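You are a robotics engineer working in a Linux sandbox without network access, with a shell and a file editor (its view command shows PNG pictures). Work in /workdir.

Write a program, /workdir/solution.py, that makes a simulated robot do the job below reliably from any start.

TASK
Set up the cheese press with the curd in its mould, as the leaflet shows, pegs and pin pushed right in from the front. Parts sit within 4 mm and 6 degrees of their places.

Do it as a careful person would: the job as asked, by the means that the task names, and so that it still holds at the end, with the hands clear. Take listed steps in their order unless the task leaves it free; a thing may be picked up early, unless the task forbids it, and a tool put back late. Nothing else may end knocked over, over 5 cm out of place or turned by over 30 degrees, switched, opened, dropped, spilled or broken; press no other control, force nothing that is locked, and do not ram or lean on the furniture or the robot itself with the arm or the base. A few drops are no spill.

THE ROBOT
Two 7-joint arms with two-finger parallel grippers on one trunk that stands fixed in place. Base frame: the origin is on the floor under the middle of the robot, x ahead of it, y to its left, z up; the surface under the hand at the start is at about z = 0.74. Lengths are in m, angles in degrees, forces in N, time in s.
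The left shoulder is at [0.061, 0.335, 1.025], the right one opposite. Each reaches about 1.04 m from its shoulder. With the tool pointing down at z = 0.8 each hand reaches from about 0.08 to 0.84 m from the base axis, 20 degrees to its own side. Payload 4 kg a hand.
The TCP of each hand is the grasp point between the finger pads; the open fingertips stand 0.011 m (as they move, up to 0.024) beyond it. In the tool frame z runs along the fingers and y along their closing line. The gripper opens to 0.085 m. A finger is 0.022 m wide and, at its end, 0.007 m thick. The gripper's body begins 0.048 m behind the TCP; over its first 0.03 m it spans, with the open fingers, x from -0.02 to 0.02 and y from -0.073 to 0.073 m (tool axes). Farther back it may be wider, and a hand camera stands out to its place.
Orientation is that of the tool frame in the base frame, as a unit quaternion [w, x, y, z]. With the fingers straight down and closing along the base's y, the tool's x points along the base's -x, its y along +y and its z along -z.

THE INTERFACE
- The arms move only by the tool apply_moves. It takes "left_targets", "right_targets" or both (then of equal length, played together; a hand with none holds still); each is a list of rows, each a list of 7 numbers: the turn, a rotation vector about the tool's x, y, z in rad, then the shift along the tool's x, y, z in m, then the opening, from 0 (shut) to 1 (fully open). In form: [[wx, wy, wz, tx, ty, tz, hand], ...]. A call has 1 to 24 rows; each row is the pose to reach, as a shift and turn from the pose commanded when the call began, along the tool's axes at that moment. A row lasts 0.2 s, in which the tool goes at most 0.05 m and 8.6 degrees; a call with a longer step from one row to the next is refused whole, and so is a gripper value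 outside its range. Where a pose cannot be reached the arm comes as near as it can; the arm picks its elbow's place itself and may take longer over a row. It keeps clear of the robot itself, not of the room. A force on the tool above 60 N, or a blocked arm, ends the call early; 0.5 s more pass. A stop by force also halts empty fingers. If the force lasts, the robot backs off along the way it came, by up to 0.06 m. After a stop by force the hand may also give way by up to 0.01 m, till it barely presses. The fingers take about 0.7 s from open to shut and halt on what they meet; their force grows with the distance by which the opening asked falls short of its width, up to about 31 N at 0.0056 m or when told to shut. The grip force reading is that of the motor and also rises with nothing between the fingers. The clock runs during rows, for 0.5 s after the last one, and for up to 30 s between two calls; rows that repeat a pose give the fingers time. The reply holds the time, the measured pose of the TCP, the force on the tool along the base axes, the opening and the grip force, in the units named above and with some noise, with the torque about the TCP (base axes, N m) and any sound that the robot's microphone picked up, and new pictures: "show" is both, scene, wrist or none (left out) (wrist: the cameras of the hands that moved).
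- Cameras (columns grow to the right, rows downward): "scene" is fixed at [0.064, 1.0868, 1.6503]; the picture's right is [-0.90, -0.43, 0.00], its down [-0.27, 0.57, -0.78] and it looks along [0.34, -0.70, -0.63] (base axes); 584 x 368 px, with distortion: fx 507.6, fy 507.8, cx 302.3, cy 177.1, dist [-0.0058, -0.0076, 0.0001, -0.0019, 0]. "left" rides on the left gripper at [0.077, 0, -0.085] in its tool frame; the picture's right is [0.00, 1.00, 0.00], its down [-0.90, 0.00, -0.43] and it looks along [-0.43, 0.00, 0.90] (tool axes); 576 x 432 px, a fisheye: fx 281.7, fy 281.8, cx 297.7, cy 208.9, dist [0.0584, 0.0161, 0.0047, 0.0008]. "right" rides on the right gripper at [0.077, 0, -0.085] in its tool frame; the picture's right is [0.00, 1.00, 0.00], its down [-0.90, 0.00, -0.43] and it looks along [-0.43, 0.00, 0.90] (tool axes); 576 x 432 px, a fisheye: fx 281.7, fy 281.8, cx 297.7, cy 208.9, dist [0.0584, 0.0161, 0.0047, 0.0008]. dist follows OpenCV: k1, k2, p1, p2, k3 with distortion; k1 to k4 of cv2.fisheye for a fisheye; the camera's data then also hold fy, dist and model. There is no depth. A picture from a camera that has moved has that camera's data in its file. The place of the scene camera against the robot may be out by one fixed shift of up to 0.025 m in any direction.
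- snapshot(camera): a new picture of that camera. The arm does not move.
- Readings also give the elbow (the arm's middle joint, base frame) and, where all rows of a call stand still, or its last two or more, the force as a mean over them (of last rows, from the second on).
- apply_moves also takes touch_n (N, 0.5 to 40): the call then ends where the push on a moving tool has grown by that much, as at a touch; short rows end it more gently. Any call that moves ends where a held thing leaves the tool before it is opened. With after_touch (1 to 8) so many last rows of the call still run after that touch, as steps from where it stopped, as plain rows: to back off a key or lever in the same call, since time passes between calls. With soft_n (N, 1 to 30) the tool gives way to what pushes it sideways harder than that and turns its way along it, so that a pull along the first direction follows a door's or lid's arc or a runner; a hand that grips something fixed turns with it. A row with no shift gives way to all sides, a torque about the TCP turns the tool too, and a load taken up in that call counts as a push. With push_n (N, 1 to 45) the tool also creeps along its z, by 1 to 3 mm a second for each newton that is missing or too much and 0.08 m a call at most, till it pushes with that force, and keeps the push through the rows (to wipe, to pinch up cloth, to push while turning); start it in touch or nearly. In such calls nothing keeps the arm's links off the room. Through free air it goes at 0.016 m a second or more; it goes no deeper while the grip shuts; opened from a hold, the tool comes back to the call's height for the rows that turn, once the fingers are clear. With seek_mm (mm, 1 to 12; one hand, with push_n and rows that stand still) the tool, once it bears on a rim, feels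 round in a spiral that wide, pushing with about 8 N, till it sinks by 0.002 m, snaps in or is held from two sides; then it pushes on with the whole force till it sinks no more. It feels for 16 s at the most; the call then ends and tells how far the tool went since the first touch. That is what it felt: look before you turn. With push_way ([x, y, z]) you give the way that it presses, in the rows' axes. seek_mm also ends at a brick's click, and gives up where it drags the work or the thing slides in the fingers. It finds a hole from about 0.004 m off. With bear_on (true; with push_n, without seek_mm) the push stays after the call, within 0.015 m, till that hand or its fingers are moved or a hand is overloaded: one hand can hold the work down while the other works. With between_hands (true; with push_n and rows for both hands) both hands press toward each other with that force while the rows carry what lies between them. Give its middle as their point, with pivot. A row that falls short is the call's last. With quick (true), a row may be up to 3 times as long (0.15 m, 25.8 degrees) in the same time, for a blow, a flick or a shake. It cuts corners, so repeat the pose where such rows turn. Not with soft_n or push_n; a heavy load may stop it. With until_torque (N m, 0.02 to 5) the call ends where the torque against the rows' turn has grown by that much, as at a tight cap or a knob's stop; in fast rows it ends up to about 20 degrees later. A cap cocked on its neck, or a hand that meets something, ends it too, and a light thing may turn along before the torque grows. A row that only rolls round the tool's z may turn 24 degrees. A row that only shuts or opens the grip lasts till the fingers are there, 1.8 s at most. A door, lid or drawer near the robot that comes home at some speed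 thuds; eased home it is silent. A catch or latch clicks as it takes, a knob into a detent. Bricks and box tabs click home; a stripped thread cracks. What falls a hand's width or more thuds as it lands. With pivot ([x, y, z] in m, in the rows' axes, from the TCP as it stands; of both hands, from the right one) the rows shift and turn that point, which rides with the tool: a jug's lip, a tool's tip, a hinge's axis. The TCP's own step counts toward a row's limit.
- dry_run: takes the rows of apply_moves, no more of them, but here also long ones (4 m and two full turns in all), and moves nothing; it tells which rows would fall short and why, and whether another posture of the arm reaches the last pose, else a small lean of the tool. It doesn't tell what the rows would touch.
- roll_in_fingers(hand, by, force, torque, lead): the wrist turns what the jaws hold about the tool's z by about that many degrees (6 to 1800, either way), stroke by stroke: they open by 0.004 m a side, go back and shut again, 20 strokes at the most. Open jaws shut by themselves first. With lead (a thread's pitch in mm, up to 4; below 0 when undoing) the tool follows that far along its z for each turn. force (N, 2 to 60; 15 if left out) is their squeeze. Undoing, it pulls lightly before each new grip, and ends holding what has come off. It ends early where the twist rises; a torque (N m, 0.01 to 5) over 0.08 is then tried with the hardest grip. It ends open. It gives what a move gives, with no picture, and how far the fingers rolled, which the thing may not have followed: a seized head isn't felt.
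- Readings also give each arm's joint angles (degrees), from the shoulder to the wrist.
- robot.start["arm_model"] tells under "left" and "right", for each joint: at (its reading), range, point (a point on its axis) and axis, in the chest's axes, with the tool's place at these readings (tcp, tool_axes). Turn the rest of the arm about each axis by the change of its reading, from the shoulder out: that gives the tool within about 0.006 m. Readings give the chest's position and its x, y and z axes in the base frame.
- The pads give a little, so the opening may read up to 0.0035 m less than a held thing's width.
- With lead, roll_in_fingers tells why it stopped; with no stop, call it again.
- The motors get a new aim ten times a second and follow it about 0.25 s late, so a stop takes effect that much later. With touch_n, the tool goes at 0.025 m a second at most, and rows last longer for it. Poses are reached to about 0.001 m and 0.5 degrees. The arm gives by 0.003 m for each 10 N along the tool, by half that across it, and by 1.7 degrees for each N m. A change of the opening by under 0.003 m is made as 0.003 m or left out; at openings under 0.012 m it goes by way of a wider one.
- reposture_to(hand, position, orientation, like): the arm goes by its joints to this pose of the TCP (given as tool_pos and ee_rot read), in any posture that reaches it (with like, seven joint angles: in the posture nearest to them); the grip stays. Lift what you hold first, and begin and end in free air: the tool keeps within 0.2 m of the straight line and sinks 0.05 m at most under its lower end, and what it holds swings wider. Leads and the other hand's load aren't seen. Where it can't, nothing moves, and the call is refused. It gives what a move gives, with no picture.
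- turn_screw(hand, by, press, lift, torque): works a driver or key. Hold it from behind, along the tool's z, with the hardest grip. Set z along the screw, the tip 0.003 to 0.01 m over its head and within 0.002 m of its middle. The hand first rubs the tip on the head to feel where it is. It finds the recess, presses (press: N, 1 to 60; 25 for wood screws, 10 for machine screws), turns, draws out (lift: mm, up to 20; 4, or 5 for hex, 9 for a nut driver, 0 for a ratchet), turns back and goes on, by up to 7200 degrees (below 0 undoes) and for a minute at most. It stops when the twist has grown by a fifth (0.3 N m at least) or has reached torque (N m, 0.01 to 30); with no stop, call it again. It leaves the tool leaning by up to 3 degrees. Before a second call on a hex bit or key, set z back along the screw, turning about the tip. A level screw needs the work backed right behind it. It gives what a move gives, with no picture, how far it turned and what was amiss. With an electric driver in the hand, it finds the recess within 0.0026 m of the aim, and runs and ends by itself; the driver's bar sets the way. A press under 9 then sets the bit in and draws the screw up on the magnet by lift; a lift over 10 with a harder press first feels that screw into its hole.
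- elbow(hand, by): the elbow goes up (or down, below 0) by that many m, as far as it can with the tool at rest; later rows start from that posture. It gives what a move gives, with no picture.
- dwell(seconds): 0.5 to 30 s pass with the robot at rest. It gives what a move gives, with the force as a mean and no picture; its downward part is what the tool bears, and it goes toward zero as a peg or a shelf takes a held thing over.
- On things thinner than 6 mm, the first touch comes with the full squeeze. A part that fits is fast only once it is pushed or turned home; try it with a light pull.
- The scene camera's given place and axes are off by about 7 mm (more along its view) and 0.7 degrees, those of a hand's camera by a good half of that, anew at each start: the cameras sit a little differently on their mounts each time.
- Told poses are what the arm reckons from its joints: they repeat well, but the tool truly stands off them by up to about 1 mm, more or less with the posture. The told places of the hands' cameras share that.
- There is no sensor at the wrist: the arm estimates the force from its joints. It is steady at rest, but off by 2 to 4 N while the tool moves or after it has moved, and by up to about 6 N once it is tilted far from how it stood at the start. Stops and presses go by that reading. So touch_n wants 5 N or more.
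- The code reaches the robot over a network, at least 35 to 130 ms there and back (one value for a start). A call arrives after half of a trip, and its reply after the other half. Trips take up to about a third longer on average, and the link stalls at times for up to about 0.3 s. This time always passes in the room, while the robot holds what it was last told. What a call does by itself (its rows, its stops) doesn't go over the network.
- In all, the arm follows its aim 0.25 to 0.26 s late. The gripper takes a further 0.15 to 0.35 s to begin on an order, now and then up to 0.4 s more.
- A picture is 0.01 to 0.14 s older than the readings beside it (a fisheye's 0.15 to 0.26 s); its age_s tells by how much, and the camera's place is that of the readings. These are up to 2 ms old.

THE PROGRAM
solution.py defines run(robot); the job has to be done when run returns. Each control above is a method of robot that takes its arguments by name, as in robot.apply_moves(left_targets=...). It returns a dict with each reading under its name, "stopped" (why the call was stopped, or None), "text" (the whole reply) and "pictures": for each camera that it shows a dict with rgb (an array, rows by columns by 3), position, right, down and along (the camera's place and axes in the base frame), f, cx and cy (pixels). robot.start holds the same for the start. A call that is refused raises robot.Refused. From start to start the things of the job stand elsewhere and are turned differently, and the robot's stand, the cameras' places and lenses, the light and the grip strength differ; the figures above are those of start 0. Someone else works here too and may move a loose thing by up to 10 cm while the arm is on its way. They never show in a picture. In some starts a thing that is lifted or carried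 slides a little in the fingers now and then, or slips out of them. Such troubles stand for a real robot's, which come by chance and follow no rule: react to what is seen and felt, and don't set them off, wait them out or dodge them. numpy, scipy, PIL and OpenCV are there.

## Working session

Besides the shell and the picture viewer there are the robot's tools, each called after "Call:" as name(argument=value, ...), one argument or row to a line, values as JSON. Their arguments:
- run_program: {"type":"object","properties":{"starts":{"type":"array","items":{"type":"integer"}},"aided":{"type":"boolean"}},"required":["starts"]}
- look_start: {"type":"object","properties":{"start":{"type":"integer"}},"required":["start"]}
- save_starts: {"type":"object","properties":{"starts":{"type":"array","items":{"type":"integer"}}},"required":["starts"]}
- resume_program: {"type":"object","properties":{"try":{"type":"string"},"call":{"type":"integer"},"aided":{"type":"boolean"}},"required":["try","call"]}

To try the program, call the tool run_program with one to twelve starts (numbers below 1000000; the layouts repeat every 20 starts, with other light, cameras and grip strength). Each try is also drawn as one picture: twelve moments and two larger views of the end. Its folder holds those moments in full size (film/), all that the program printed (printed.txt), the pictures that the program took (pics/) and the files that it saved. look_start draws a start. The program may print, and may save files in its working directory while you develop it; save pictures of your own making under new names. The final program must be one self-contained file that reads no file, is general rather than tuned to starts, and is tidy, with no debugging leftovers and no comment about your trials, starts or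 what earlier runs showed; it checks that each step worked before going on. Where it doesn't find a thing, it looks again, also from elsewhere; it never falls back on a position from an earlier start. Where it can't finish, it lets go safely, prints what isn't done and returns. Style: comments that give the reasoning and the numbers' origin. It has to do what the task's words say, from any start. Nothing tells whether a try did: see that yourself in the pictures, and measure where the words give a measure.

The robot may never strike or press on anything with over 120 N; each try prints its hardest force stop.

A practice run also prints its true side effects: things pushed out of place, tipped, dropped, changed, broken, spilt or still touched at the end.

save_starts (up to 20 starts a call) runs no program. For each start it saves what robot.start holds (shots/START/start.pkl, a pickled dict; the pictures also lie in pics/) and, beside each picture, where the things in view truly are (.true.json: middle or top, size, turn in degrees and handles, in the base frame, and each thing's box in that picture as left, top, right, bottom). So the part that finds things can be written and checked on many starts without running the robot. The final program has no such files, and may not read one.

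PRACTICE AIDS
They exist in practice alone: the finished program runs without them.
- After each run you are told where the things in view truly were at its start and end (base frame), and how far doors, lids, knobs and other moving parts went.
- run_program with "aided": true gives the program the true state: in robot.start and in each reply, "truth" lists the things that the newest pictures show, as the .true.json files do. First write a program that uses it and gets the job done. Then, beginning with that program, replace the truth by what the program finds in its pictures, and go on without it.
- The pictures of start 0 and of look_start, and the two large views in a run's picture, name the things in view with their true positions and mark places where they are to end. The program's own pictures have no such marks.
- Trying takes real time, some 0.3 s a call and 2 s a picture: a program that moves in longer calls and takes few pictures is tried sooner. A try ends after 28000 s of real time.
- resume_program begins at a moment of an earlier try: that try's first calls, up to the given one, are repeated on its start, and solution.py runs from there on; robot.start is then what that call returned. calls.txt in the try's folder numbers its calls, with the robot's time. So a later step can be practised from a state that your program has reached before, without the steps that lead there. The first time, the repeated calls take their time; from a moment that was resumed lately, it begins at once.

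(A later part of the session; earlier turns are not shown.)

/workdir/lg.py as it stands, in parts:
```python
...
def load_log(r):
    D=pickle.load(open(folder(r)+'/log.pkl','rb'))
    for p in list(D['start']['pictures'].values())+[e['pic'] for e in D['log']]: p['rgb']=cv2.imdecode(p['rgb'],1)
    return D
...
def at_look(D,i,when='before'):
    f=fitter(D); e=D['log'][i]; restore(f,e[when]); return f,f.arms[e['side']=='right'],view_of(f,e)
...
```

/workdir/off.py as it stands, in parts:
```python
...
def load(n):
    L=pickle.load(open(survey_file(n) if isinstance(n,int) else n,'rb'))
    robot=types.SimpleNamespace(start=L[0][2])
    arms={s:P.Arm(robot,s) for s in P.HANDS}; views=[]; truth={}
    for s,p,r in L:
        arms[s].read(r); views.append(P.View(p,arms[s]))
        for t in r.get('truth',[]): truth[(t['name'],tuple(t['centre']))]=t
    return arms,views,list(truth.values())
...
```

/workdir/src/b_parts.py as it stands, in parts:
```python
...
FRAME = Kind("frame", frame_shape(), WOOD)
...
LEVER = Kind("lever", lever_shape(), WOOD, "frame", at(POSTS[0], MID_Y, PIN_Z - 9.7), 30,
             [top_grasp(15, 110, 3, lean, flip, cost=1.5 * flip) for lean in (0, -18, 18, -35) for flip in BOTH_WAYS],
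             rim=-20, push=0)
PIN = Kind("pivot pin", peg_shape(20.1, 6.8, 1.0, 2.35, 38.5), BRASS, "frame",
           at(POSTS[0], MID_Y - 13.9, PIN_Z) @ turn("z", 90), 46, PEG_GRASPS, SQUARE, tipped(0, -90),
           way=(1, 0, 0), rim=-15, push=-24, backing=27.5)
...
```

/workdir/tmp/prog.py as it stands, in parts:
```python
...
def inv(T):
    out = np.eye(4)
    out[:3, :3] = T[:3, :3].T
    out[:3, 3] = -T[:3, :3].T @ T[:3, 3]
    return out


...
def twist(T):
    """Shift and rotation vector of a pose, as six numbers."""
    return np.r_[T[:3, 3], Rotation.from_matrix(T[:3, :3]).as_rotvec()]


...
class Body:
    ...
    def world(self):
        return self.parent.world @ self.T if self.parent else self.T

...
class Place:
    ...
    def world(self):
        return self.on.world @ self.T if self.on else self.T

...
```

View /workdir/runs/037_start1/film.png

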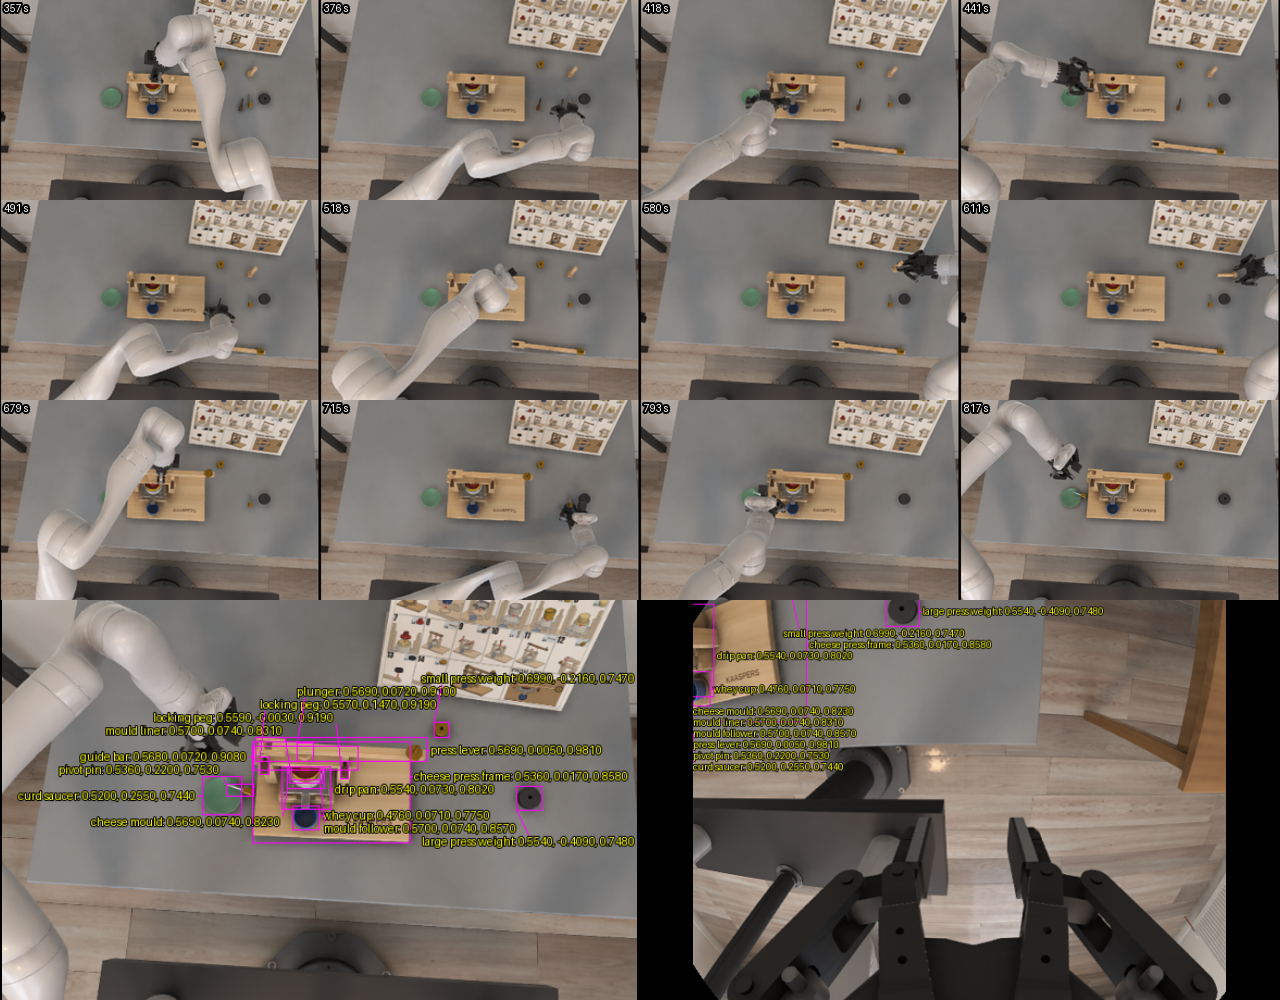

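```bash
cd /workdir && export OMP_NUM_THREADS=1 OPENBLAS_NUM_THREADS=1 PYTHONPATH=$PYTHONPATH:/workdir && python3 lg.py 037 && awk '$1>=198 && $1<=253' runs/037_start1/trace.txt | cut -c1-220 | grep -v ' look<' | head -50
```

```text
left peg: 0l@205:hover 1l@208:take 2l@212:take 3l@216:sight 4l@218:sight 5l@221:sight 6l@223:sight 7l@226:sight 8l@229:sight 9l@232:confirm 10l@238:squeeze_home 11l@246:squeeze_home 12l@251:squeeze_home 13l@253:confirm 
right peg: 14l@259:hover 15l@262:take 16l@266:take 17l@269:sight 18l@271:sight 19l@274:sight 20l@277:confirm 21l@283:squeeze_home 22l@291:squeeze_home 23l@296:squeeze_home 24l@298:confirm 
plunger: 25r@305:hover 26r@308:take 27r@312:take 28r@321:set_down 29r@324:sight 30r@327:sight 31r@330:confirm 32r@334:hover 33r@337:take 34r@341:take 35r@345:sight 36r@347:sight 37r@351:sight 38r@354:confirm 
lever: 39l@361:hover 40l@364:take 41l@368:take 42l@371:sight 43l@373:sight 44l@376:sight 45l@379:confirm 46l@383:look_at 47l@386:look_at 
pivot pin: 48l@390:hover 49l@393:take 50l@397:take 51l@401:sight 52l@403:sight 53l@406:sight 54l@408:sight 55l@411:sight 56l@413:sight 57l@416:sight 58l@418:sight 59l@421:sight 60l@424:sight 61l@426:sight 62l@429:sight 63l@432:sight 64l@434:sight 65l@437:sight 66l@440:sight 67l@442:sight 68l@445:confirm 69l@448:look_at 70l@451:look_at 71l@454:look_at 72l@457:look_at 
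200 t=363 r _afollow<travel<park<take 20 [ 520.3  219.1 -274.4]  pos [ 358.7 -519.3 1122.2] F [-0.6, 0.2, -1.3] w 43.7 g 0.0  
201 t=364 l _afollow<set_fingers<take<_dtake 2 [0. 0. 0.]  pos [ 363.1  521.8 1119.7] F [-0.6, 0.0, -1.4] w 30.4 g 0.1  
203 t=370 l _afollow<travel<hover<take 22 [ 86.7 548.7 204.3]  pos [446.8 -27.3 916.4] F [-0.8, 0.4, -0.6] w 30.4 g 0.2  
204 t=374 l _afollow<travel<hover<take 12 [ 207.8 -166.   129.8]  pos [ 487.9 -303.3  813.8] F [-1.6, -0.4, -1.4] w 30.4 g 0.0  
205 t=375 l _afollow<look<_look<look 3 [0. 0. 0.] {'show': 'wrist'} pos [ 488.3 -303.1  814.1] F [-1.4, -0.2, -1.4] w 30.4 g 0.1  
206 t=376 l _afollow<move<take<_dtake 1 [-1.6  0.1  1.5]  pos [ 490.1 -303.2  813.7] F [-1.2, -0.6, -0.5] w 30.4 g 0.1  
207 t=379 l _afollow<move<take<_dtake 12 [22.5  0.  39. ] {'touch_n': 7.0} pos [ 490.4 -302.9  768.8] F [-1.1, -0.9, -1.6] w 30.4 g 0.0  
208 t=380 l _afollow<look<_look<take 3 [0. 0. 0.] {'show': 'wrist'} pos [ 490.3 -303.1  769.3] F [-1.1, -0.9, -1.5] w 30.4 g 0.0  
209 t=381 l _afollow<move<take<_dtake 1 [ 0.1 -0.3  0.9]  pos [ 490.2 -303.1  768.3] F [-1.2, -1.1, -1.3] w 30.4 g 0.0  
210 t=382 l _afollow<set_fingers<grip<take 2 [0. 0. 0.]  pos [ 490.8 -303.6  768.5] F [-1.0, -1.4, -1.1] w 14.0 g 15.7  
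211 t=384 l _afollow<move<withdraw<take 8 [-22.6   0.  -39.1]  pos [ 490.6 -304.3  813.4] F [-0.7, -1.4, -0.9] w 14.0 g 15.9  
212 t=386 l _afollow<look<_look<take 3 [0. 0. 0.] {'show': 'wrist'} pos [ 490.6 -304.1  812.9] F [-0.7, -1.4, -0.9] w 14.0 g 15.1  
214 t=391 l _afollow<travel<bring<put 22 [  10.8  438.2 -180.3]  pos [479.9 145.5 965. ] F [-0.3, -0.8, -0.8] w 14.0 g 15.7  
215 t=392 l _afollow<travel<bring<put 2 [11.4  0.  19.9]  pos [480.5 145.1 941.9] F [0.2, -0.3, -1.0] w 14.0 g 15.4  
216 t=393 l _afollow<look<_look<look 3 [0. 0. 0.] {'show': 'wrist'} pos [480.2 145.4 941.8] F [0.0, -0.1, -1.0] w 14.0 g 15.3  
217 t=394 l _afollow<move<insert<_dinsert 1 [-8.8 -0.1  7. ]  pos [491.2 145.6 939.3] F [-0.9, 0.6, -0.4] w 14.0 g 15.7  
218 t=395 l _afollow<look<_look<look 3 [0. 0. 0.] {'show': 'wrist'} pos [491.3 145.6 939.4] F [-0.8, 0.6, -0.9] w 14.0 g 15.6  
219 t=396 l _afollow<move<insert<_dinsert 1 [-0.5 -0.1 -0.5]  pos [491.4 145.3 940.7] F [-0.4, 0.9, -0.6] w 14.0 g 15.5  
220 t=400 l _afollow<move<insert<_dinsert 16 [-13.    0.    7.5] {'touch_n': 7.0} pos [502.6 145.3 940.3] F [-1.4, -0.1, -1.1] w 14.0 g 15.8 stopped in row 16 (left hand): the force on the tool changed by as much as was 
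221 t=401 l _afollow<look<_look<look 3 [0. 0. 0.] {'show': 'wrist'} pos [502.6 145.3 940.3] F [-0.8, -0.1, -1.2] w 14.0 g 15.8  
222 t=402 l _afollow<move<insert<_dinsert 3 [ 4.4  0.  -2.5]  pos [497.1 145.3 940.4] F [-1.7, 0.6, 0.1] w 14.0 g 15.6  
223 t=403 l _afollow<look<_look<look 3 [0. 0. 0.] {'show': 'wrist'} pos [497.2 145.3 940. ] F [-1.6, 0.5, 0.1] w 14.0 g 15.2  
224 t=404 l _afollow<move<withdraw<put 1 [ 4.9  0.  -2.8]  pos [491.7 145.  940.3] F [-1.6, 0.5, -0.5] w 14.0 g 15.9  
225 t=405 l _afollow<move<insert<_dinsert 1 [-0.   0.4 -0.1]  pos [491.7 145.1 940.3] F [-1.6, 0.4, -0.2] w 14.0 g 16.3  
226 t=406 l _afollow<look<_look<look 3 [0. 0. 0.] {'show': 'wrist'} pos [491.8 145.  940.4] F [-1.6, 0.4, -0.2] w 14.0 g 15.3  
227 t=407 l _afollow<move<insert<_dinsert 1 [-0.2  0.4 -0.9]  pos [491.8 146.3 941.6] F [-1.0, 0.0, -0.3] w 14.0 g 16.1  
228 t=410 l _afollow<move<insert<_dinsert 16 [-13.    0.    7.5] {'touch_n': 7.0} pos [503.2 146.  941.1] F [-7.3, -0.4, 0.1] w 14.0 g 16.5  
229 t=412 l _afollow<look<_look<look 3 [0. 0. 0.] {'show': 'wrist'} pos [503.1 146.  941.1] F [-7.3, -0.4, 0.0] w 14.0 g 15.6  
230 t=414 l _afollow<set_fingers<put<advance 2 [0. 0. 0.]  pos [502.6 146.  940.8] F [-0.6, -0.1, -0.1] w 23.2 g 0.0  
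231 t=415 l _afollow<move<withdraw<put 4 [ 20.7  -0.  -11.8]  pos [482.5 145.7 941.8] F [-1.2, 0.0, 0.0] w 23.2 g 0.1  
232 t=416 l _afollow<look<_look<confirm 3 [0. 0. 0.] {'show': 'wrist'} pos [482.8 145.6 941.5] F [-1.1, 0.0, -0.1] w 23.2 g 0.1  
233 t=418 l _afollow<set_fingers<squeeze_home<advance 2 [0. 0. 0.]  pos [482.4 146.2 940.9] F [-0.8, -1.5, -0.2] w 85.1 g 0.0  
235 t=424 l _afollow<travel<squeeze_home<advance 22 [-48.   17.9 -30.2]  pos [508.8 164.4 991.3] F [0.1, -1.0, -1.6] w 85.1 g 0.1  
236 t=429 l _afollow<travel<squeeze_home<advance 22 [ -4.9 -37.1   1.2]  pos [539.7 185.4 992.4] F [1.9, 0.6, -2.7] w 85.1 g 0.1  
237 t=430 l _afollow<travel<squeeze_home<advance 5 [27.9 -6.  23. ]  pos [543.9 188.6 955.3] F [1.2, 1.0, -3.1] w 85.1 g 0.1  
238 t=431 l _afollow<look<_look<look 3 [0. 0. 0.] {'show': 'wrist'} pos [543.8 188.5 955.7] F [1.2, 1.0, -3.1] w 85.1 g 0.1  
239 t=435 l _afollow<move<squeeze_home<advance 13 [-0.1 -0.5 50.8] {'touch_n': 7.0} pos [543.8 149.2 922.8] F [1.1, 0.6, -2.6] w 85.1 g 0.0  
240 t=437 l _afollow<squeeze_home<advance<_few 5 [ 0.   2.  -1.3]  pos [545.7 150.1 924. ] F [1.1, 0.6, -3.5] w 71.5 g 9.5  
241 t=439 l _afollow<squeeze_home<advance<_few 5 [ 0.   2.8 -1.7]  pos [548.6 151.5 925.1] F [-1.8, 1.5, -2.6] w 66.5 g 9.8  
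242 t=441 l _afollow<squeeze_home<advance<_few 5 [-0.   2.5 -1.3]  pos [551.  152.6 925.8] F [0.8, 0.9, -2.6] w 61.2 g 9.4  
243 t=443 l _afollow<squeeze_home<advance<_few 5 [ 0.   2.7 -1.2]  pos [553.9 153.5 926.6] F [-1.4, 1.3, -1.1] w 55.9 g 9.5  
244 t=445 l _afollow<squeeze_home<advance<_few 5 [ 0.   0.8 -0.4]  pos [554.1 153.6 926.6] F [-1.0, 1.3, -1.0] w 55.7 g 23.2  
245 t=446 l _afollow<set_fingers<squeeze_home<advance 2 [0. 0. 0.]  pos [554.6 154.1 926.7] F [1.4, 1.9, -2.1] w 68.1 g 0.1  
246 t=447 l _afollow<look<_look<squeeze_home 3 [0. 0. 0.] {'show': 'wrist'} pos [554.6 154.  926.7] F [1.5, 1.9, -2.0] w 68.1 g 0.1  
247 t=449 l _afollow<move<squeeze_home<advance 4 [14.6 -0.1 -0.4] {'touch_n': 7.0} pos [554.1 163.8 915.8] F [1.4, 1.2, -2.7] w 68.1 g 0.0  
248 t=455 l _afollow<squeeze_home<advance<_few 5 [ 0.   0.9 -0.4]  pos [555.3 164.4 915.9] F [0.9, 2.8, -3.2] w 54.1 g 18.7  
249 t=461 l _afollow<squeeze_home<advance<_few 5 [0. 0. 0.]  pos [555.3 164.4 915.9] F [1.3, 2.7, -3.2] w 54.1 g 18.6  
250 t=463 l _afollow<set_fingers<squeeze_home<advance 2 [0. 0. 0.]  pos [555.2 164.4 916. ] F [1.3, 1.0, -1.9] w 66.5 g 0.0  
251 t=464 l _afollow<look<_look<squeeze_home 3 [0. 0. 0.] {'show': 'wrist'} pos [555.2 164.4 915.9] F [1.2, 0.9, -1.9] w 66.5 g 0.0  
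252 t=466 l _afollow<move<withdraw<squeeze_home 8 [ -0.1   0.3 -43.6]  pos [555.7 197.9 943.9] F [1.9, -0.3, -3.5] w 66.5 g 0.0  
```

```bash
cd /workdir && export OMP_NUM_THREADS=1 OPENBLAS_NUM_THREADS=1 PYTHONPATH=$PYTHONPATH:/workdir && awk '$1>=369' runs/037_start1/trace.txt | cut -c1-200 | grep -v '<look<_look' | sed 's/_afollow<//' | head -50; python3 lg.py 037 45 46 47 50 52 53 54 61 67 -s 2 -c 150,60,450,330
```

```text
370 t=674 l travel<bring<put 20 [ 273.3  215.8 -207.7]  pos [ 568.4   37.4 1020.9] F [-0.9, 1.0, -1.3] w 15.2 g 18.8  
372 t=676 l move<insert<_dinsert 1 [-0.1 -0.4 13.1]  pos [ 568.5   37.  1007.6] F [0.2, 0.4, -2.0] w 15.2 g 18.8  
374 t=679 l move<insert<_dinsert 1 [-0.2 -0.5 -0.8]  pos [ 567.8   36.6 1008.7] F [-0.4, -0.4, -1.7] w 15.2 g 18.4  
375 t=682 l move<insert<_dinsert 15 [-0.1 -0.  30. ] {'touch_n': 7.0} pos [568.2  37.1 978.5] F [0.3, 0.7, -0.9] w 15.2 g 18.9  
377 t=685 l set_fingers<put<advance 2 [0. 0. 0.]  pos [568.2  37.1 978.9] F [0.2, 0.7, 0.1] w 24.8 g 0.0  
378 t=687 l move<withdraw<put 7 [  0.5  -0.1 -41. ]  pos [ 567.6   36.8 1019.6] F [-0.1, -0.4, -1.0] w 24.8 g 0.1  
381 t=693 l travel<look_at<confirm 22 [134.    1.4 -46.6]  pos [ 566.9  170.7 1067.1] F [0.9, 0.0, -1.5] w 24.4 g 0.0  
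382 t=695 l travel<look_at<confirm 9 [-28.2 -29.6 -28.1]  pos [ 566.7  217.5 1084. ] F [0.4, -1.6, -1.4] w 24.4 g 0.1  
385 t=701 l travel<look_at<confirm 20 [66.6 71.2 23.8]  pos [ 495.1  147.3 1085.2] F [-0.2, -0.5, -0.1] w 24.4 g 0.0  
387 t=704 l set_fingers<take<_dtake 2 [0. 0. 0.]  pos [ 495.2  147.3 1085.1] F [-0.3, -0.5, -0.1] w 29.7 g 0.1  
389 t=709 l travel<hover<take 19 [-80.8 494.  262. ]  pos [ 505.7 -347.1  809.7] F [-0.4, -0.4, -0.8] w 29.7 g 0.1  
391 t=711 l move<take<_dtake 1 [ 1.5  0.3 -1.3]  pos [ 506.5 -347.1  812.1] F [-0.8, 0.1, -1.0] w 29.7 g 0.0  
392 t=714 l move<take<_dtake 12 [-31.8   0.   31.8] {'touch_n': 7.0} pos [ 505.7 -346.6  766.8] F [-0.5, -1.1, -0.7] w 29.7 g 0.0  
394 t=716 l move<take<_dtake 1 [ 0.2  0.8 -0.1]  pos [ 505.6 -347.8  767. ] F [-0.6, -1.2, -0.6] w 29.7 g 0.1  
395 t=717 l set_fingers<grip<take 2 [0. 0. 0.]  pos [ 505.6 -347.8  767. ] F [-0.5, -1.4, -0.6] w 14.0 g 19.4  
396 t=720 l move<withdraw<take 8 [ 31.9  -0.  -31.9]  pos [ 506.2 -347.4  812.3] F [-1.3, -1.6, -1.3] w 14.0 g 19.6  
399 t=726 l travel<bring<put 22 [ 121.2 -433.  -165.6]  pos [ 469.3   86.3 1013.4] F [-1.3, -1.0, -1.3] w 14.0 g 19.6  
400 t=728 l travel<bring<put 5 [-23.3 -58.4  19.1]  pos [465.3 143.8 983.9] F [-0.6, -0.3, -0.6] w 14.0 g 19.2  
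402 t=730 l move<insert<_dinsert 1 [ 7.7 -0.9 10.6]  pos [479.3 145.2 981.9] F [-1.2, -0.1, -1.9] w 14.0 g 19.5  
404 t=732 l move<insert<_dinsert 1 [ 0.  -0.1 -0.3]  pos [478.5 145.1 982. ] F [-1.2, -0.3, -1.6] w 14.0 g 19.8  
405 t=737 l move<insert<_dinsert 22 [15.5 -0.  15.6] {'touch_n': 7.0} pos [498.1 144.8 982.5] F [-7.0, -0.2, 0.2] w 14.0 g 19.8  
407 t=739 l move<insert<_dinsert 3 [-3.5 -0.3 -3.5]  pos [493.2 144.9 981.1] F [-6.2, -1.3, -0.8] w 14.0 g 19.5  
409 t=741 l move<withdraw<put 1 [-3.8 -0.1 -3.8]  pos [487.5 145.1 980.2] F [-5.9, -0.7, -2.0] w 14.0 g 19.1  
410 t=742 l move<insert<_dinsert 2 [-0.2 -2.5  0.3]  pos [489.1 148.2 981.6] F [-3.9, 0.0, 1.1] w 14.0 g 19.5  
412 t=744 l move<insert<_dinsert 1 [-7.4  3.  -4.4]  pos [481.4 145.7 981.1] F [-0.4, 0.2, -0.1] w 14.0 g 19.2  
414 t=747 l move<insert<_dinsert 1 [-0.1  0.3 -1.4]  pos [480.9 144.3 981.9] F [0.0, -0.1, 0.0] w 14.0 g 19.8  
415 t=750 l move<insert<_dinsert 22 [16.5  0.  13.1] {'touch_n': 7.0} pos [489.6 145.1 981.4] F [-2.2, 0.0, 0.0] w 14.0 g 19.8 stopped in row 14 (left hand): the force on the tool changed by 
417 t=752 l move<insert<_dinsert 3 [-3.9  0.  -3.1]  pos [484.4 145.  981.2] F [-0.6, -0.5, -1.0] w 14.0 g 19.0  
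419 t=754 l move<withdraw<put 1 [-1.9  0.  -1.5]  pos [482.1 145.1 981.4] F [-0.7, -0.4, -0.9] w 14.0 g 19.6  
420 t=755 l move<insert<_dinsert 1 [-3.6 -0.3  4.5]  pos [482.6 144.8 975.7] F [-0.6, -1.1, 0.1] w 14.0 g 19.8  
422 t=757 l move<insert<_dinsert 1 [-1.4  0.   1. ]  pos [481.2 145.7 974.4] F [-0.4, -0.8, -0.6] w 14.0 g 20.1  
423 t=762 l move<insert<_dinsert 22 [16.7  0.  12.8] {'touch_n': 7.0} pos [496.  146.  974.6] F [-1.6, -1.3, -0.6] w 14.0 g 19.5 stopped in row 20 (left hand): the force on the tool changed b
425 t=764 l move<insert<_dinsert 3 [-4. -0. -3.]  pos [491.1 145.2 974.5] F [-0.6, -1.8, -1.2] w 14.0 g 19.1  
427 t=766 l move<withdraw<put 2 [-7.5 -0.  -5.7]  pos [481.9 145.  974.4] F [-0.4, -1.6, -2.1] w 14.0 g 18.9  
428 t=767 l move<insert<_dinsert 1 [ 0.7 -0.  -0.9]  pos [482.1 145.  975.9] F [-0.5, -1.6, -1.8] w 14.0 g 19.0  
430 t=769 l move<insert<_dinsert 1 [-0.3  1.   0. ]  pos [481.1 143.9 975.4] F [-0.6, -1.5, -1.3] w 14.0 g 19.2  
431 t=774 l move<insert<_dinsert 22 [16.7  0.1 12.8] {'touch_n': 7.0} pos [495.9 144.4 975.8] F [-2.1, -1.4, 0.5] w 14.0 g 19.7 stopped in row 19 (left hand): the force on the tool changed by
433 t=776 l move<insert<_dinsert 3 [-4.  -0.  -3.1]  pos [491.4 144.2 975.5] F [-0.7, -1.4, -0.3] w 14.0 g 19.7  
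435 t=778 l move<withdraw<put 2 [-7.7 -0.  -6. ]  pos [481.3 143.7 975.9] F [-1.7, -1.4, 0.3] w 14.0 g 19.4  
436 t=779 l move<insert<_dinsert 1 [ 0.1 -0.9 -0.1]  pos [481.5 145.  975.6] F [-1.2, -1.3, 0.3] w 14.0 g 19.6  
438 t=781 l move<insert<_dinsert 1 [ 0.4 -1.5  0.3]  pos [481.3 146.  975.5] F [-1.2, -1.6, 0.6] w 14.0 g 19.6  
439 t=786 l move<insert<_dinsert 22 [17.5  0.1 13.3] {'touch_n': 7.0} pos [500.4 146.4 976.3] F [-7.1, -0.6, 2.5] w 14.0 g 20.2  
441 t=788 l move<insert<_dinsert 3 [-4.  -0.1 -3. ]  pos [496.2 146.7 975.1] F [-6.1, -1.0, -0.6] w 14.0 g 19.4  
443 t=791 l set_fingers<put<advance 2 [0. 0. 0.]  pos [496.2 146.7 975.2] F [-0.7, -0.5, 0.0] w 23.2 g 0.1  ['heard: thud']
444 t=793 l move<withdraw<put 5 [-23.8  -0.2 -18. ]  pos [468.9 146.3 975.9] F [-0.4, -0.7, 0.2] w 23.2 g 0.1  
447 t=798 l travel<look_at<confirm 14 [133.9  -9.3 -67.3]  pos [ 534.4  156.1 1109.8] F [0.1, -0.1, -0.5] w 23.2 g 0.1  
450 t=804 l travel<look_at<confirm 19 [20.6 69.9 15.5]  pos [ 516.8   85.7 1095.2] F [-1.0, 1.0, -0.3] w 23.2 g 0.0  
453 t=810 l travel<look_at<<lambda> 19 [ 12.1 -18.  142. ]  pos [530.9 146.6 965.3] F [-0.7, 0.1, -0.2] w 23.2 g 0.0  
456 t=816 l travel<look_at<<lambda> 21 [  1.8 -79.6  14. ]  pos [571.8 215.1 951.1] F [-0.6, 0.4, -1.3] w 23.2 g 0.1  
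```

View /workdir/tmp/a.png

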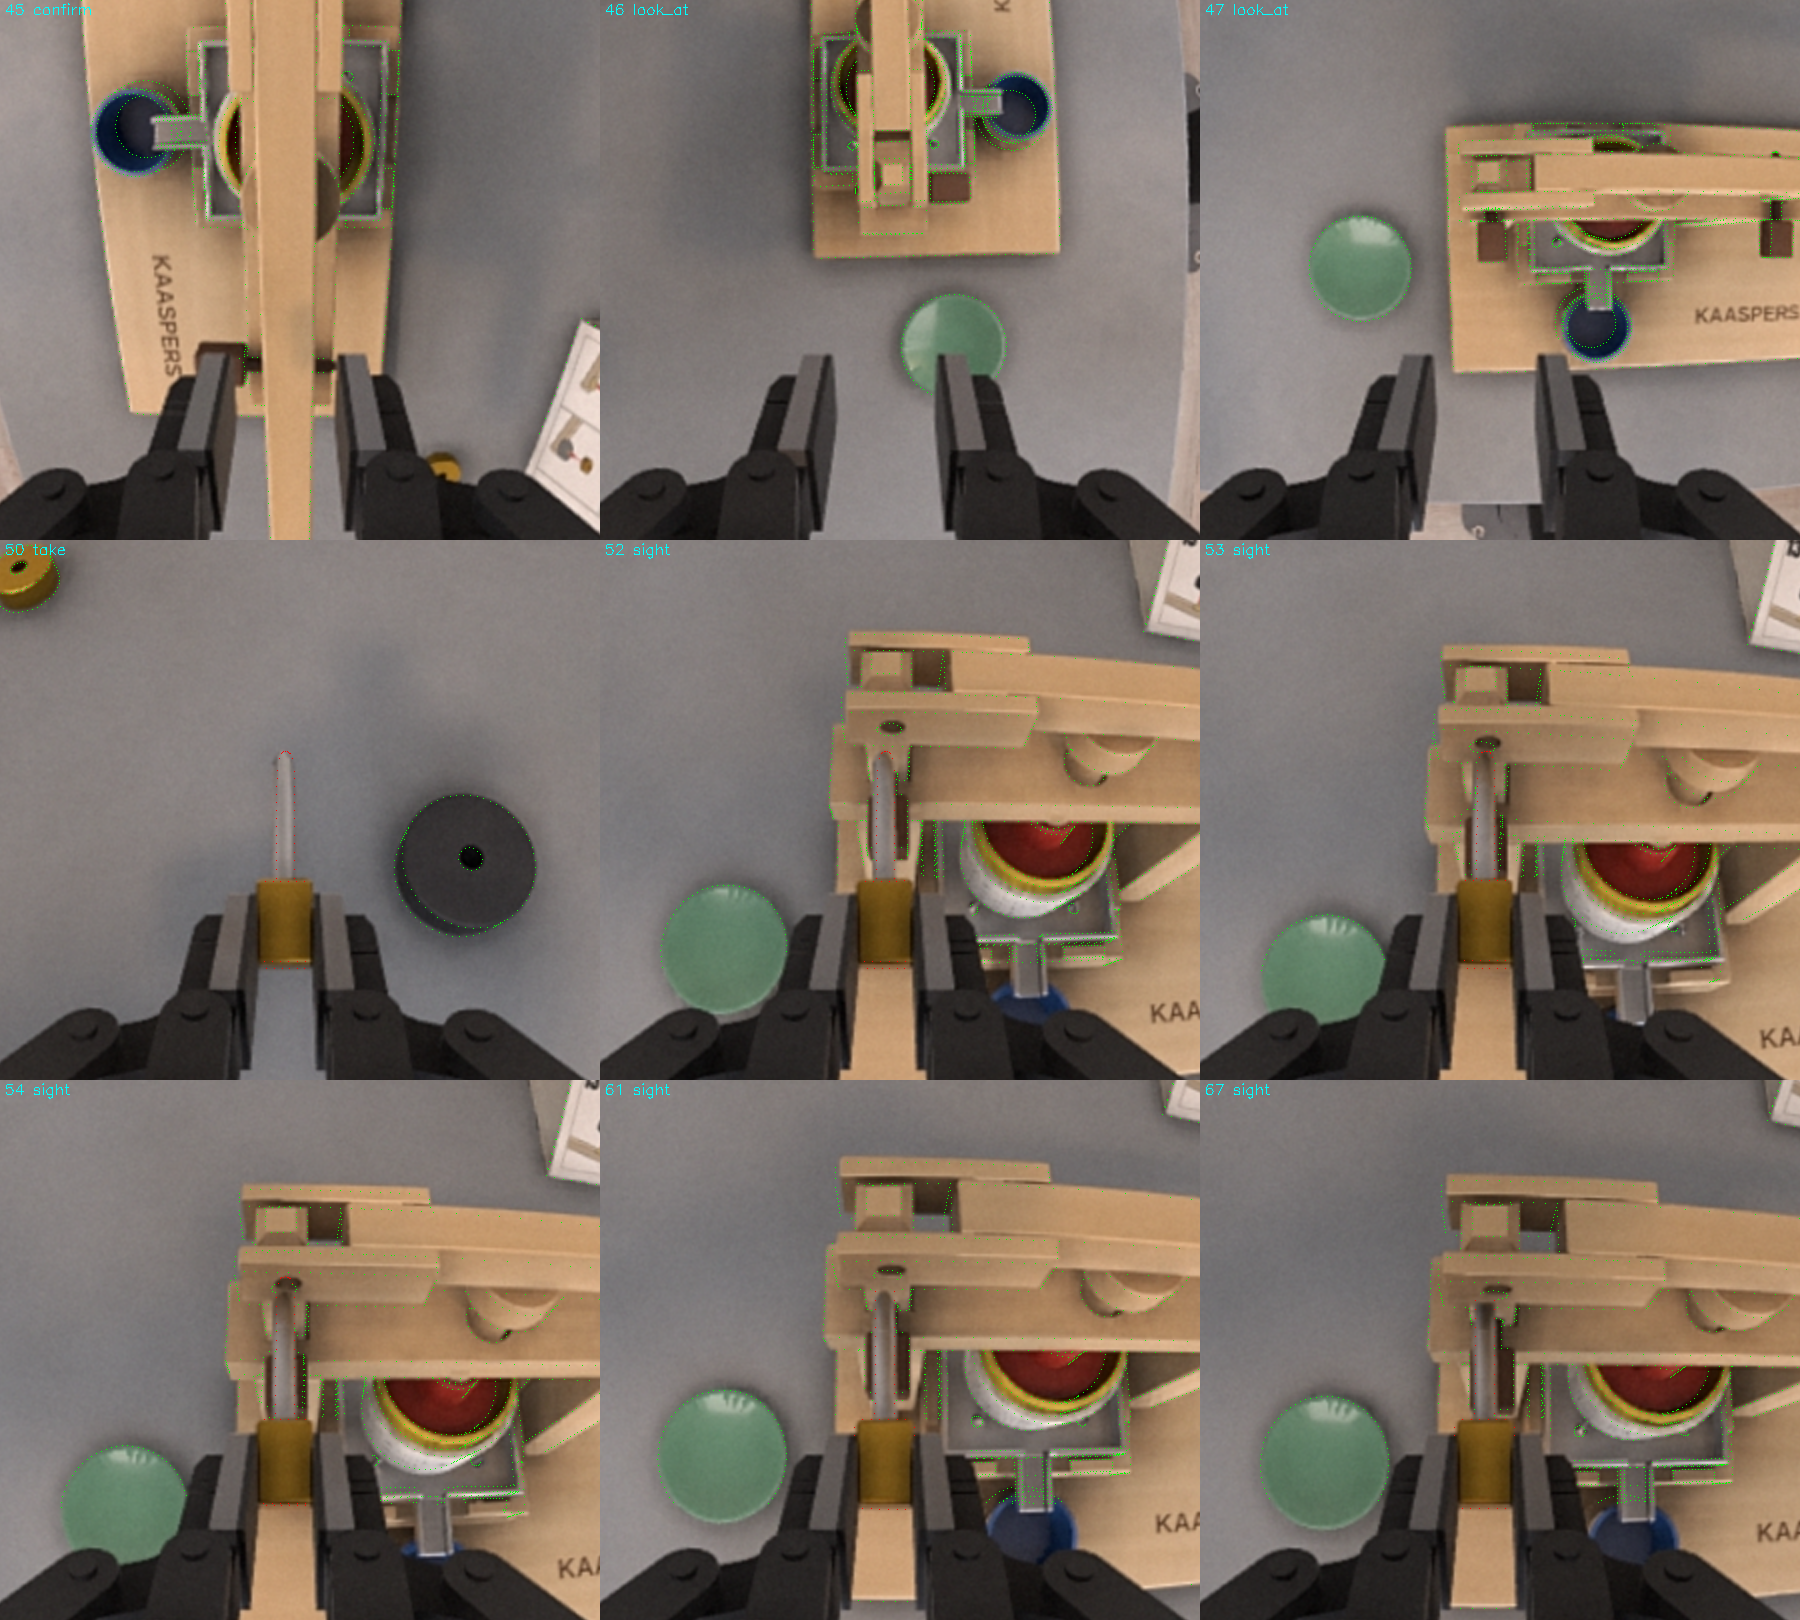

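```bash
cd /workdir && export OMP_NUM_THREADS=1 OPENBLAS_NUM_THREADS=1 PYTHONPATH=$PYTHONPATH:/workdir && python3 lg.py 037 51 52 53 54 55 56 57 58 -s 5 -c 255,95,340,215 -r; cp tmp/a.png tmp/b.png; python3 lg.py 037 51 52 53 54 55 56 57 58 -s 5 -c 255,95,340,215 -b; python3 - <<'E'
from lg import *
D=load_log('037')
for i in range(44,60):
    f,a,v=at_look(D,i,'after'); fr=f.things[FRAME]; lv=f.things[LEVER]
    s=np.array([1e3]*3+[57.3]*3)
    print(i,'frame',(twist(fr.T)*s).round(1),'lever',(twist(inv(LEVER.seat)@lv.T)*s).round(1) if lv.parent is fr else '', 'pin', (twist(inv(fr.world@PIN.seat)@f.things[PIN].world)*s).round(1) if i>50 else '')
E
```

```text
44 frame [535.9  15.9 740.    0.   -0.  -89. ] lever  pin 
45 frame [535.8  16.  739.8   0.   -0.  -89. ] lever [ 1.6  0.3  3.   2.2  3.4 -0.1] pin 
46 frame [535.8  16.  739.8   0.   -0.  -89. ] lever [ 1.6  0.3  3.   2.2  3.4 -0.1] pin 
47 frame [535.8  16.  740.    0.   -0.  -89. ] lever [ 0.5 -0.1  0.7  0.7  1.1 -0. ] pin 
48 frame [535.8  16.  740.    0.   -0.  -89. ] lever [ 0.5 -0.1  0.7  0.7  1.1 -0. ] pin 
49 frame [535.8  16.  740.    0.   -0.  -89. ] lever [ 0.5 -0.1  0.7  0.7  1.1 -0. ] pin 
50 frame [535.8  16.  740.    0.   -0.  -89. ] lever [ 0.5 -0.1  0.7  0.7  1.1 -0. ] pin 
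51 frame [535.5  15.7 740.3   0.   -0.  -89. ] lever [ 0.5 -0.1  0.7  0.7  1.1 -0. ] pin [-58.9  -0.8   2.    0.2  -0.1   0.1]
52 frame [535.5  16.  740.3  -0.   -0.  -89. ] lever [ 0.5 -0.1  0.7  0.7  1.1 -0. ] pin [-45.8  -0.   -0.2  -0.2   0.    0.3]
53 frame [541.8  18.3 740.1   0.    0.  -92.4] lever [ 0.5 -0.1  0.7  0.7  1.1 -0. ] pin [-40.   -4.    0.2   0.3   0.2   3. ]
54 frame [539.1  16.9 740.6  -0.   -0.  -90.6] lever [ 0.5 -0.1  0.7  0.7  1.1 -0. ] pin [-38.8  -1.9   3.2   0.4  -6.2   1. ]
55 frame [535.4  16.2 740.2   0.   -0.  -89. ] lever [ 0.5 -0.1  0.7  0.7  1.1 -0. ] pin [-37.3   2.2   1.4  -0.   -0.5  -1.4]
56 frame [535.7  16.2 740.3  -0.   -0.  -89. ] lever [ 0.5 -0.1  0.7  0.7  1.1 -0. ] pin [-45.1   0.3   0.1  -0.1   0.    0.2]
57 frame [535.8  16.1 740.1  -0.   -0.  -89. ] lever [ 0.5 -0.1  0.7  0.7  1.1 -0. ] pin [-37.4  -0.4   0.9  -0.1   0.1  -0.2]
58 frame [535.5  16.1 740.2  -0.   -0.  -89. ] lever [ 0.5 -0.1  0.7  0.7  1.1 -0. ] pin [-42.8  -0.3   7.2   0.   -3.4  -0.2]
59 frame [535.5  16.1 740.2  -0.   -0.  -89. ] lever [ 0.5 -0.1  0.7  0.7  1.1 -0. ] pin [-46.   -0.1  -0.5  -0.3   2.2  -0. ]
```

View /workdir/tmp/b.png

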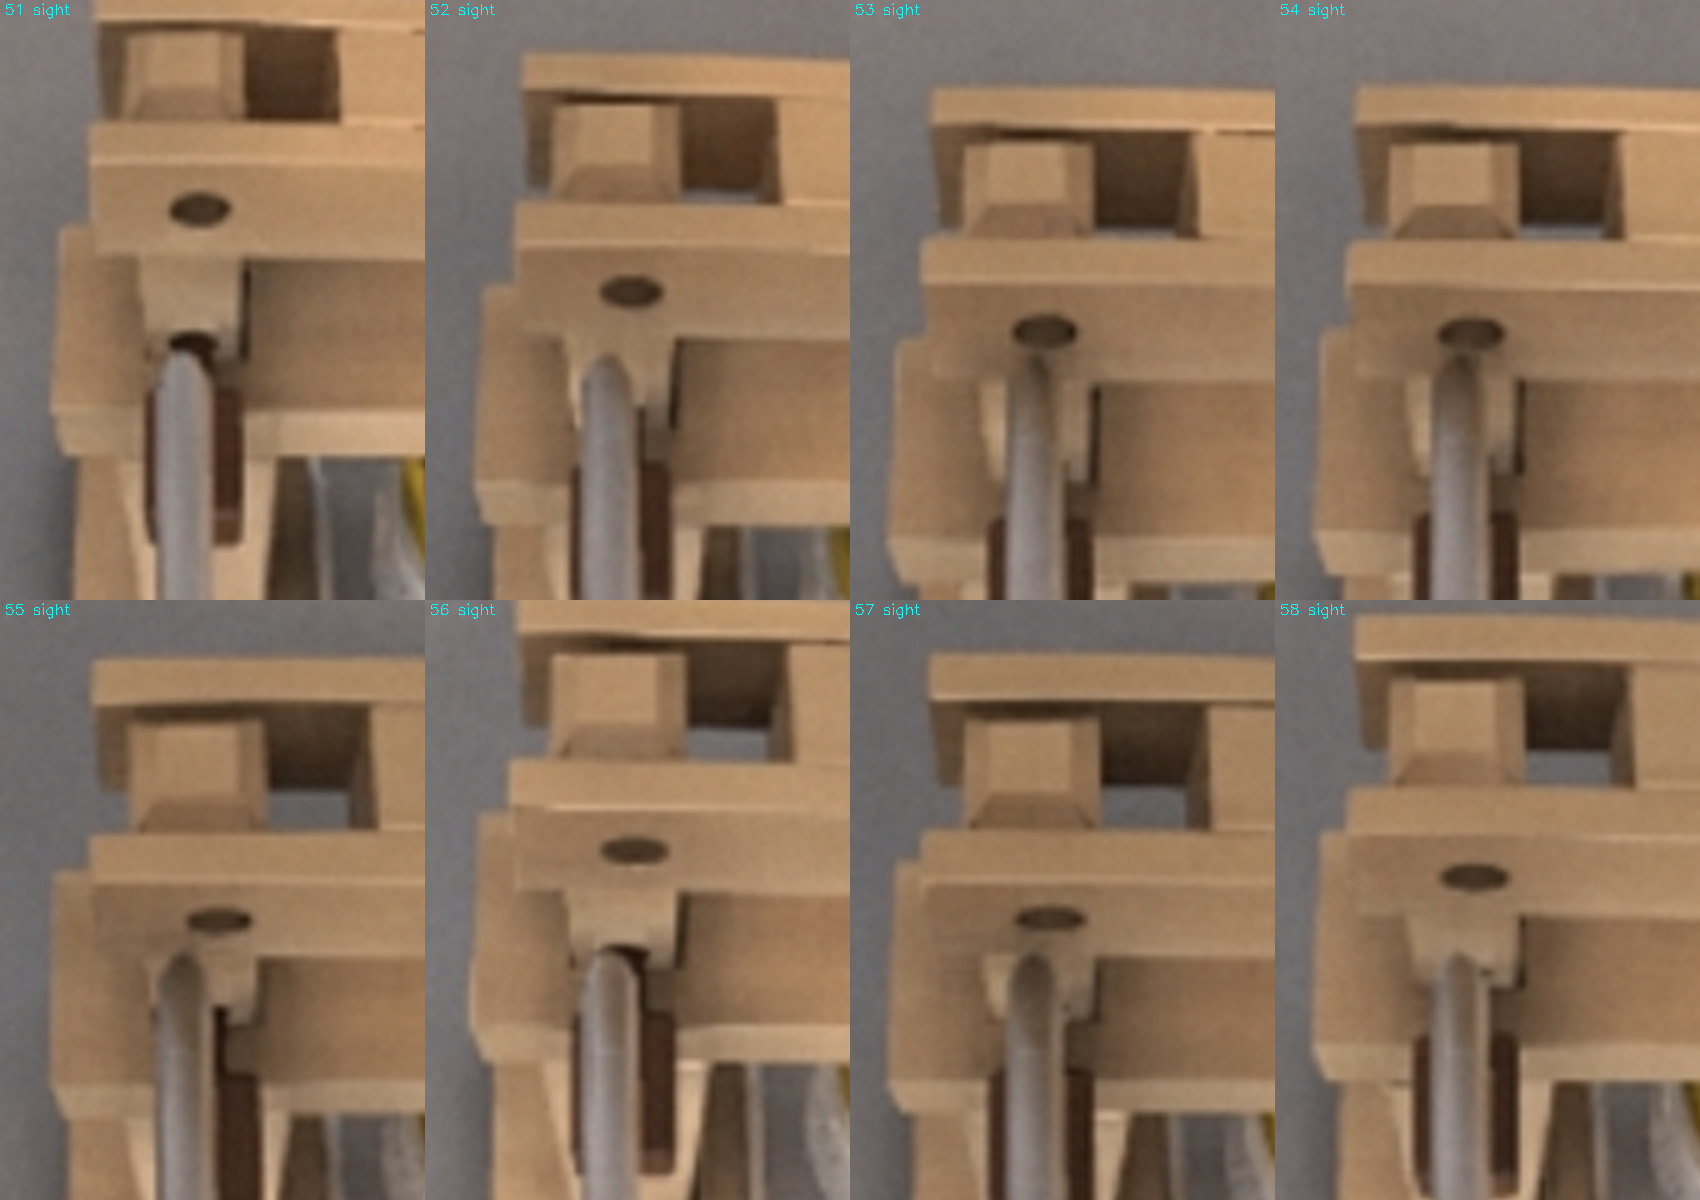

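```bash
cd /workdir && export OMP_NUM_THREADS=1 OPENBLAS_NUM_THREADS=1 PYTHONPATH=$PYTHONPATH:/workdir && python3 - <<'E'
import json,glob
for f in sorted(glob.glob('shots/1/pics/*.true.json')+glob.glob('shots/1/*.true.json'))[:3]:
    d=json.load(open(f)); 
    for t in (d if isinstance(d,list) else d.get('things',d)):
        if 'pin' in t['name'] or 'lever' in t['name'] or 'peg' in t['name']: print(f[-22:],t)
E
python3 lg.py 037 48 49 50 51 -s 5 -c 255,95,340,260 ; cp tmp/a.png tmp/b.png; python3 lg.py 037 48 49 50 51 -s 5 -c 255,95,340,260 -r; python3 -c "
import cv2,numpy as np
cv2.imwrite('tmp/b.png',np.vstack([cv2.imread('tmp/a.png'),cv2.imread('tmp/b.png')]))"
```

```text
ics/000_left.true.json {'name': 'locking peg', 'centre': [0.519, -0.213, 0.747], 'size': [0.014, 0.014, 0.056], 'yaw': -103.0, 'tilt': 90, 'foot_top_z': [0.74, 0.754], 'box': [113, 166, 124, 197]}
ics/000_left.true.json {'name': 'locking peg', 'centre': [0.523, -0.31, 0.747], 'size': [0.014, 0.014, 0.056], 'yaw': -102.0, 'tilt': 90, 'foot_top_z': [0.74, 0.754], 'box': [73, 171, 85, 200]}
ics/000_left.true.json {'name': 'press lever', 'centre': [0.335, -0.252, 0.772], 'size': [0.305, 0.03, 0.064], 'yaw': -93.0, 'tilt': 0, 'foot_top_z': [0.74, 0.804], 'box': [3, 54, 166, 113]}
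ics/000_left.true.json {'name': 'pivot pin', 'centre': [0.543, -0.347, 0.747], 'size': [0.014, 0.014, 0.059], 'yaw': -89.0, 'tilt': 90, 'foot_top_z': [0.74, 0.754], 'box': [61, 181, 75, 210]}
cs/000_right.true.json {'name': 'locking peg', 'centre': [0.519, -0.213, 0.747], 'size': [0.014, 0.014, 0.056], 'yaw': -103.0, 'tilt': 90, 'foot_top_z': [0.74, 0.754], 'box': [330, 148, 348, 186]}
cs/000_right.true.json {'name': 'locking peg', 'centre': [0.523, -0.31, 0.747], 'size': [0.014, 0.014, 0.056], 'yaw': -102.0, 'tilt': 90, 'foot_top_z': [0.74, 0.754], 'box': [266, 150, 279, 189]}
cs/000_right.true.json {'name': 'press lever', 'centre': [0.335, -0.252, 0.772], 'size': [0.305, 0.03, 0.064], 'yaw': -93.0, 'tilt': 0, 'foot_top_z': [0.74, 0.804], 'box': [191, 22, 431, 62]}
cs/000_right.true.json {'name': 'pivot pin', 'centre': [0.543, -0.347, 0.747], 'size': [0.014, 0.014, 0.059], 'yaw': -89.0, 'tilt': 90, 'foot_top_z': [0.74, 0.754], 'box': [240, 164, 252, 201]}
cs/000_scene.true.json {'name': 'locking peg', 'centre': [0.519, -0.213, 0.747], 'size': [0.014, 0.014, 0.056], 'yaw': -103.0, 'tilt': 90, 'foot_top_z': [0.74, 0.754], 'box': [395, 180, 405, 204]}
cs/000_scene.true.json {'name': 'locking peg', 'centre': [0.523, -0.31, 0.747], 'size': [0.014, 0.014, 0.056], 'yaw': -102.0, 'tilt': 90, 'foot_top_z': [0.74, 0.754], 'box': [437, 190, 445, 205]}
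cs/000_scene.true.json {'name': 'press lever', 'centre': [0.335, -0.252, 0.772], 'size': [0.305, 0.03, 0.064], 'yaw': -93.0, 'tilt': 0, 'foot_top_z': [0.74, 0.804], 'box': [350, 258, 486, 287]}
cs/000_scene.true.json {'name': 'pivot pin', 'centre': [0.543, -0.347, 0.747], 'size': [0.014, 0.014, 0.059], 'yaw': -89.0, 'tilt': 90, 'foot_top_z': [0.74, 0.754], 'box': [455, 189, 462, 198]}
```

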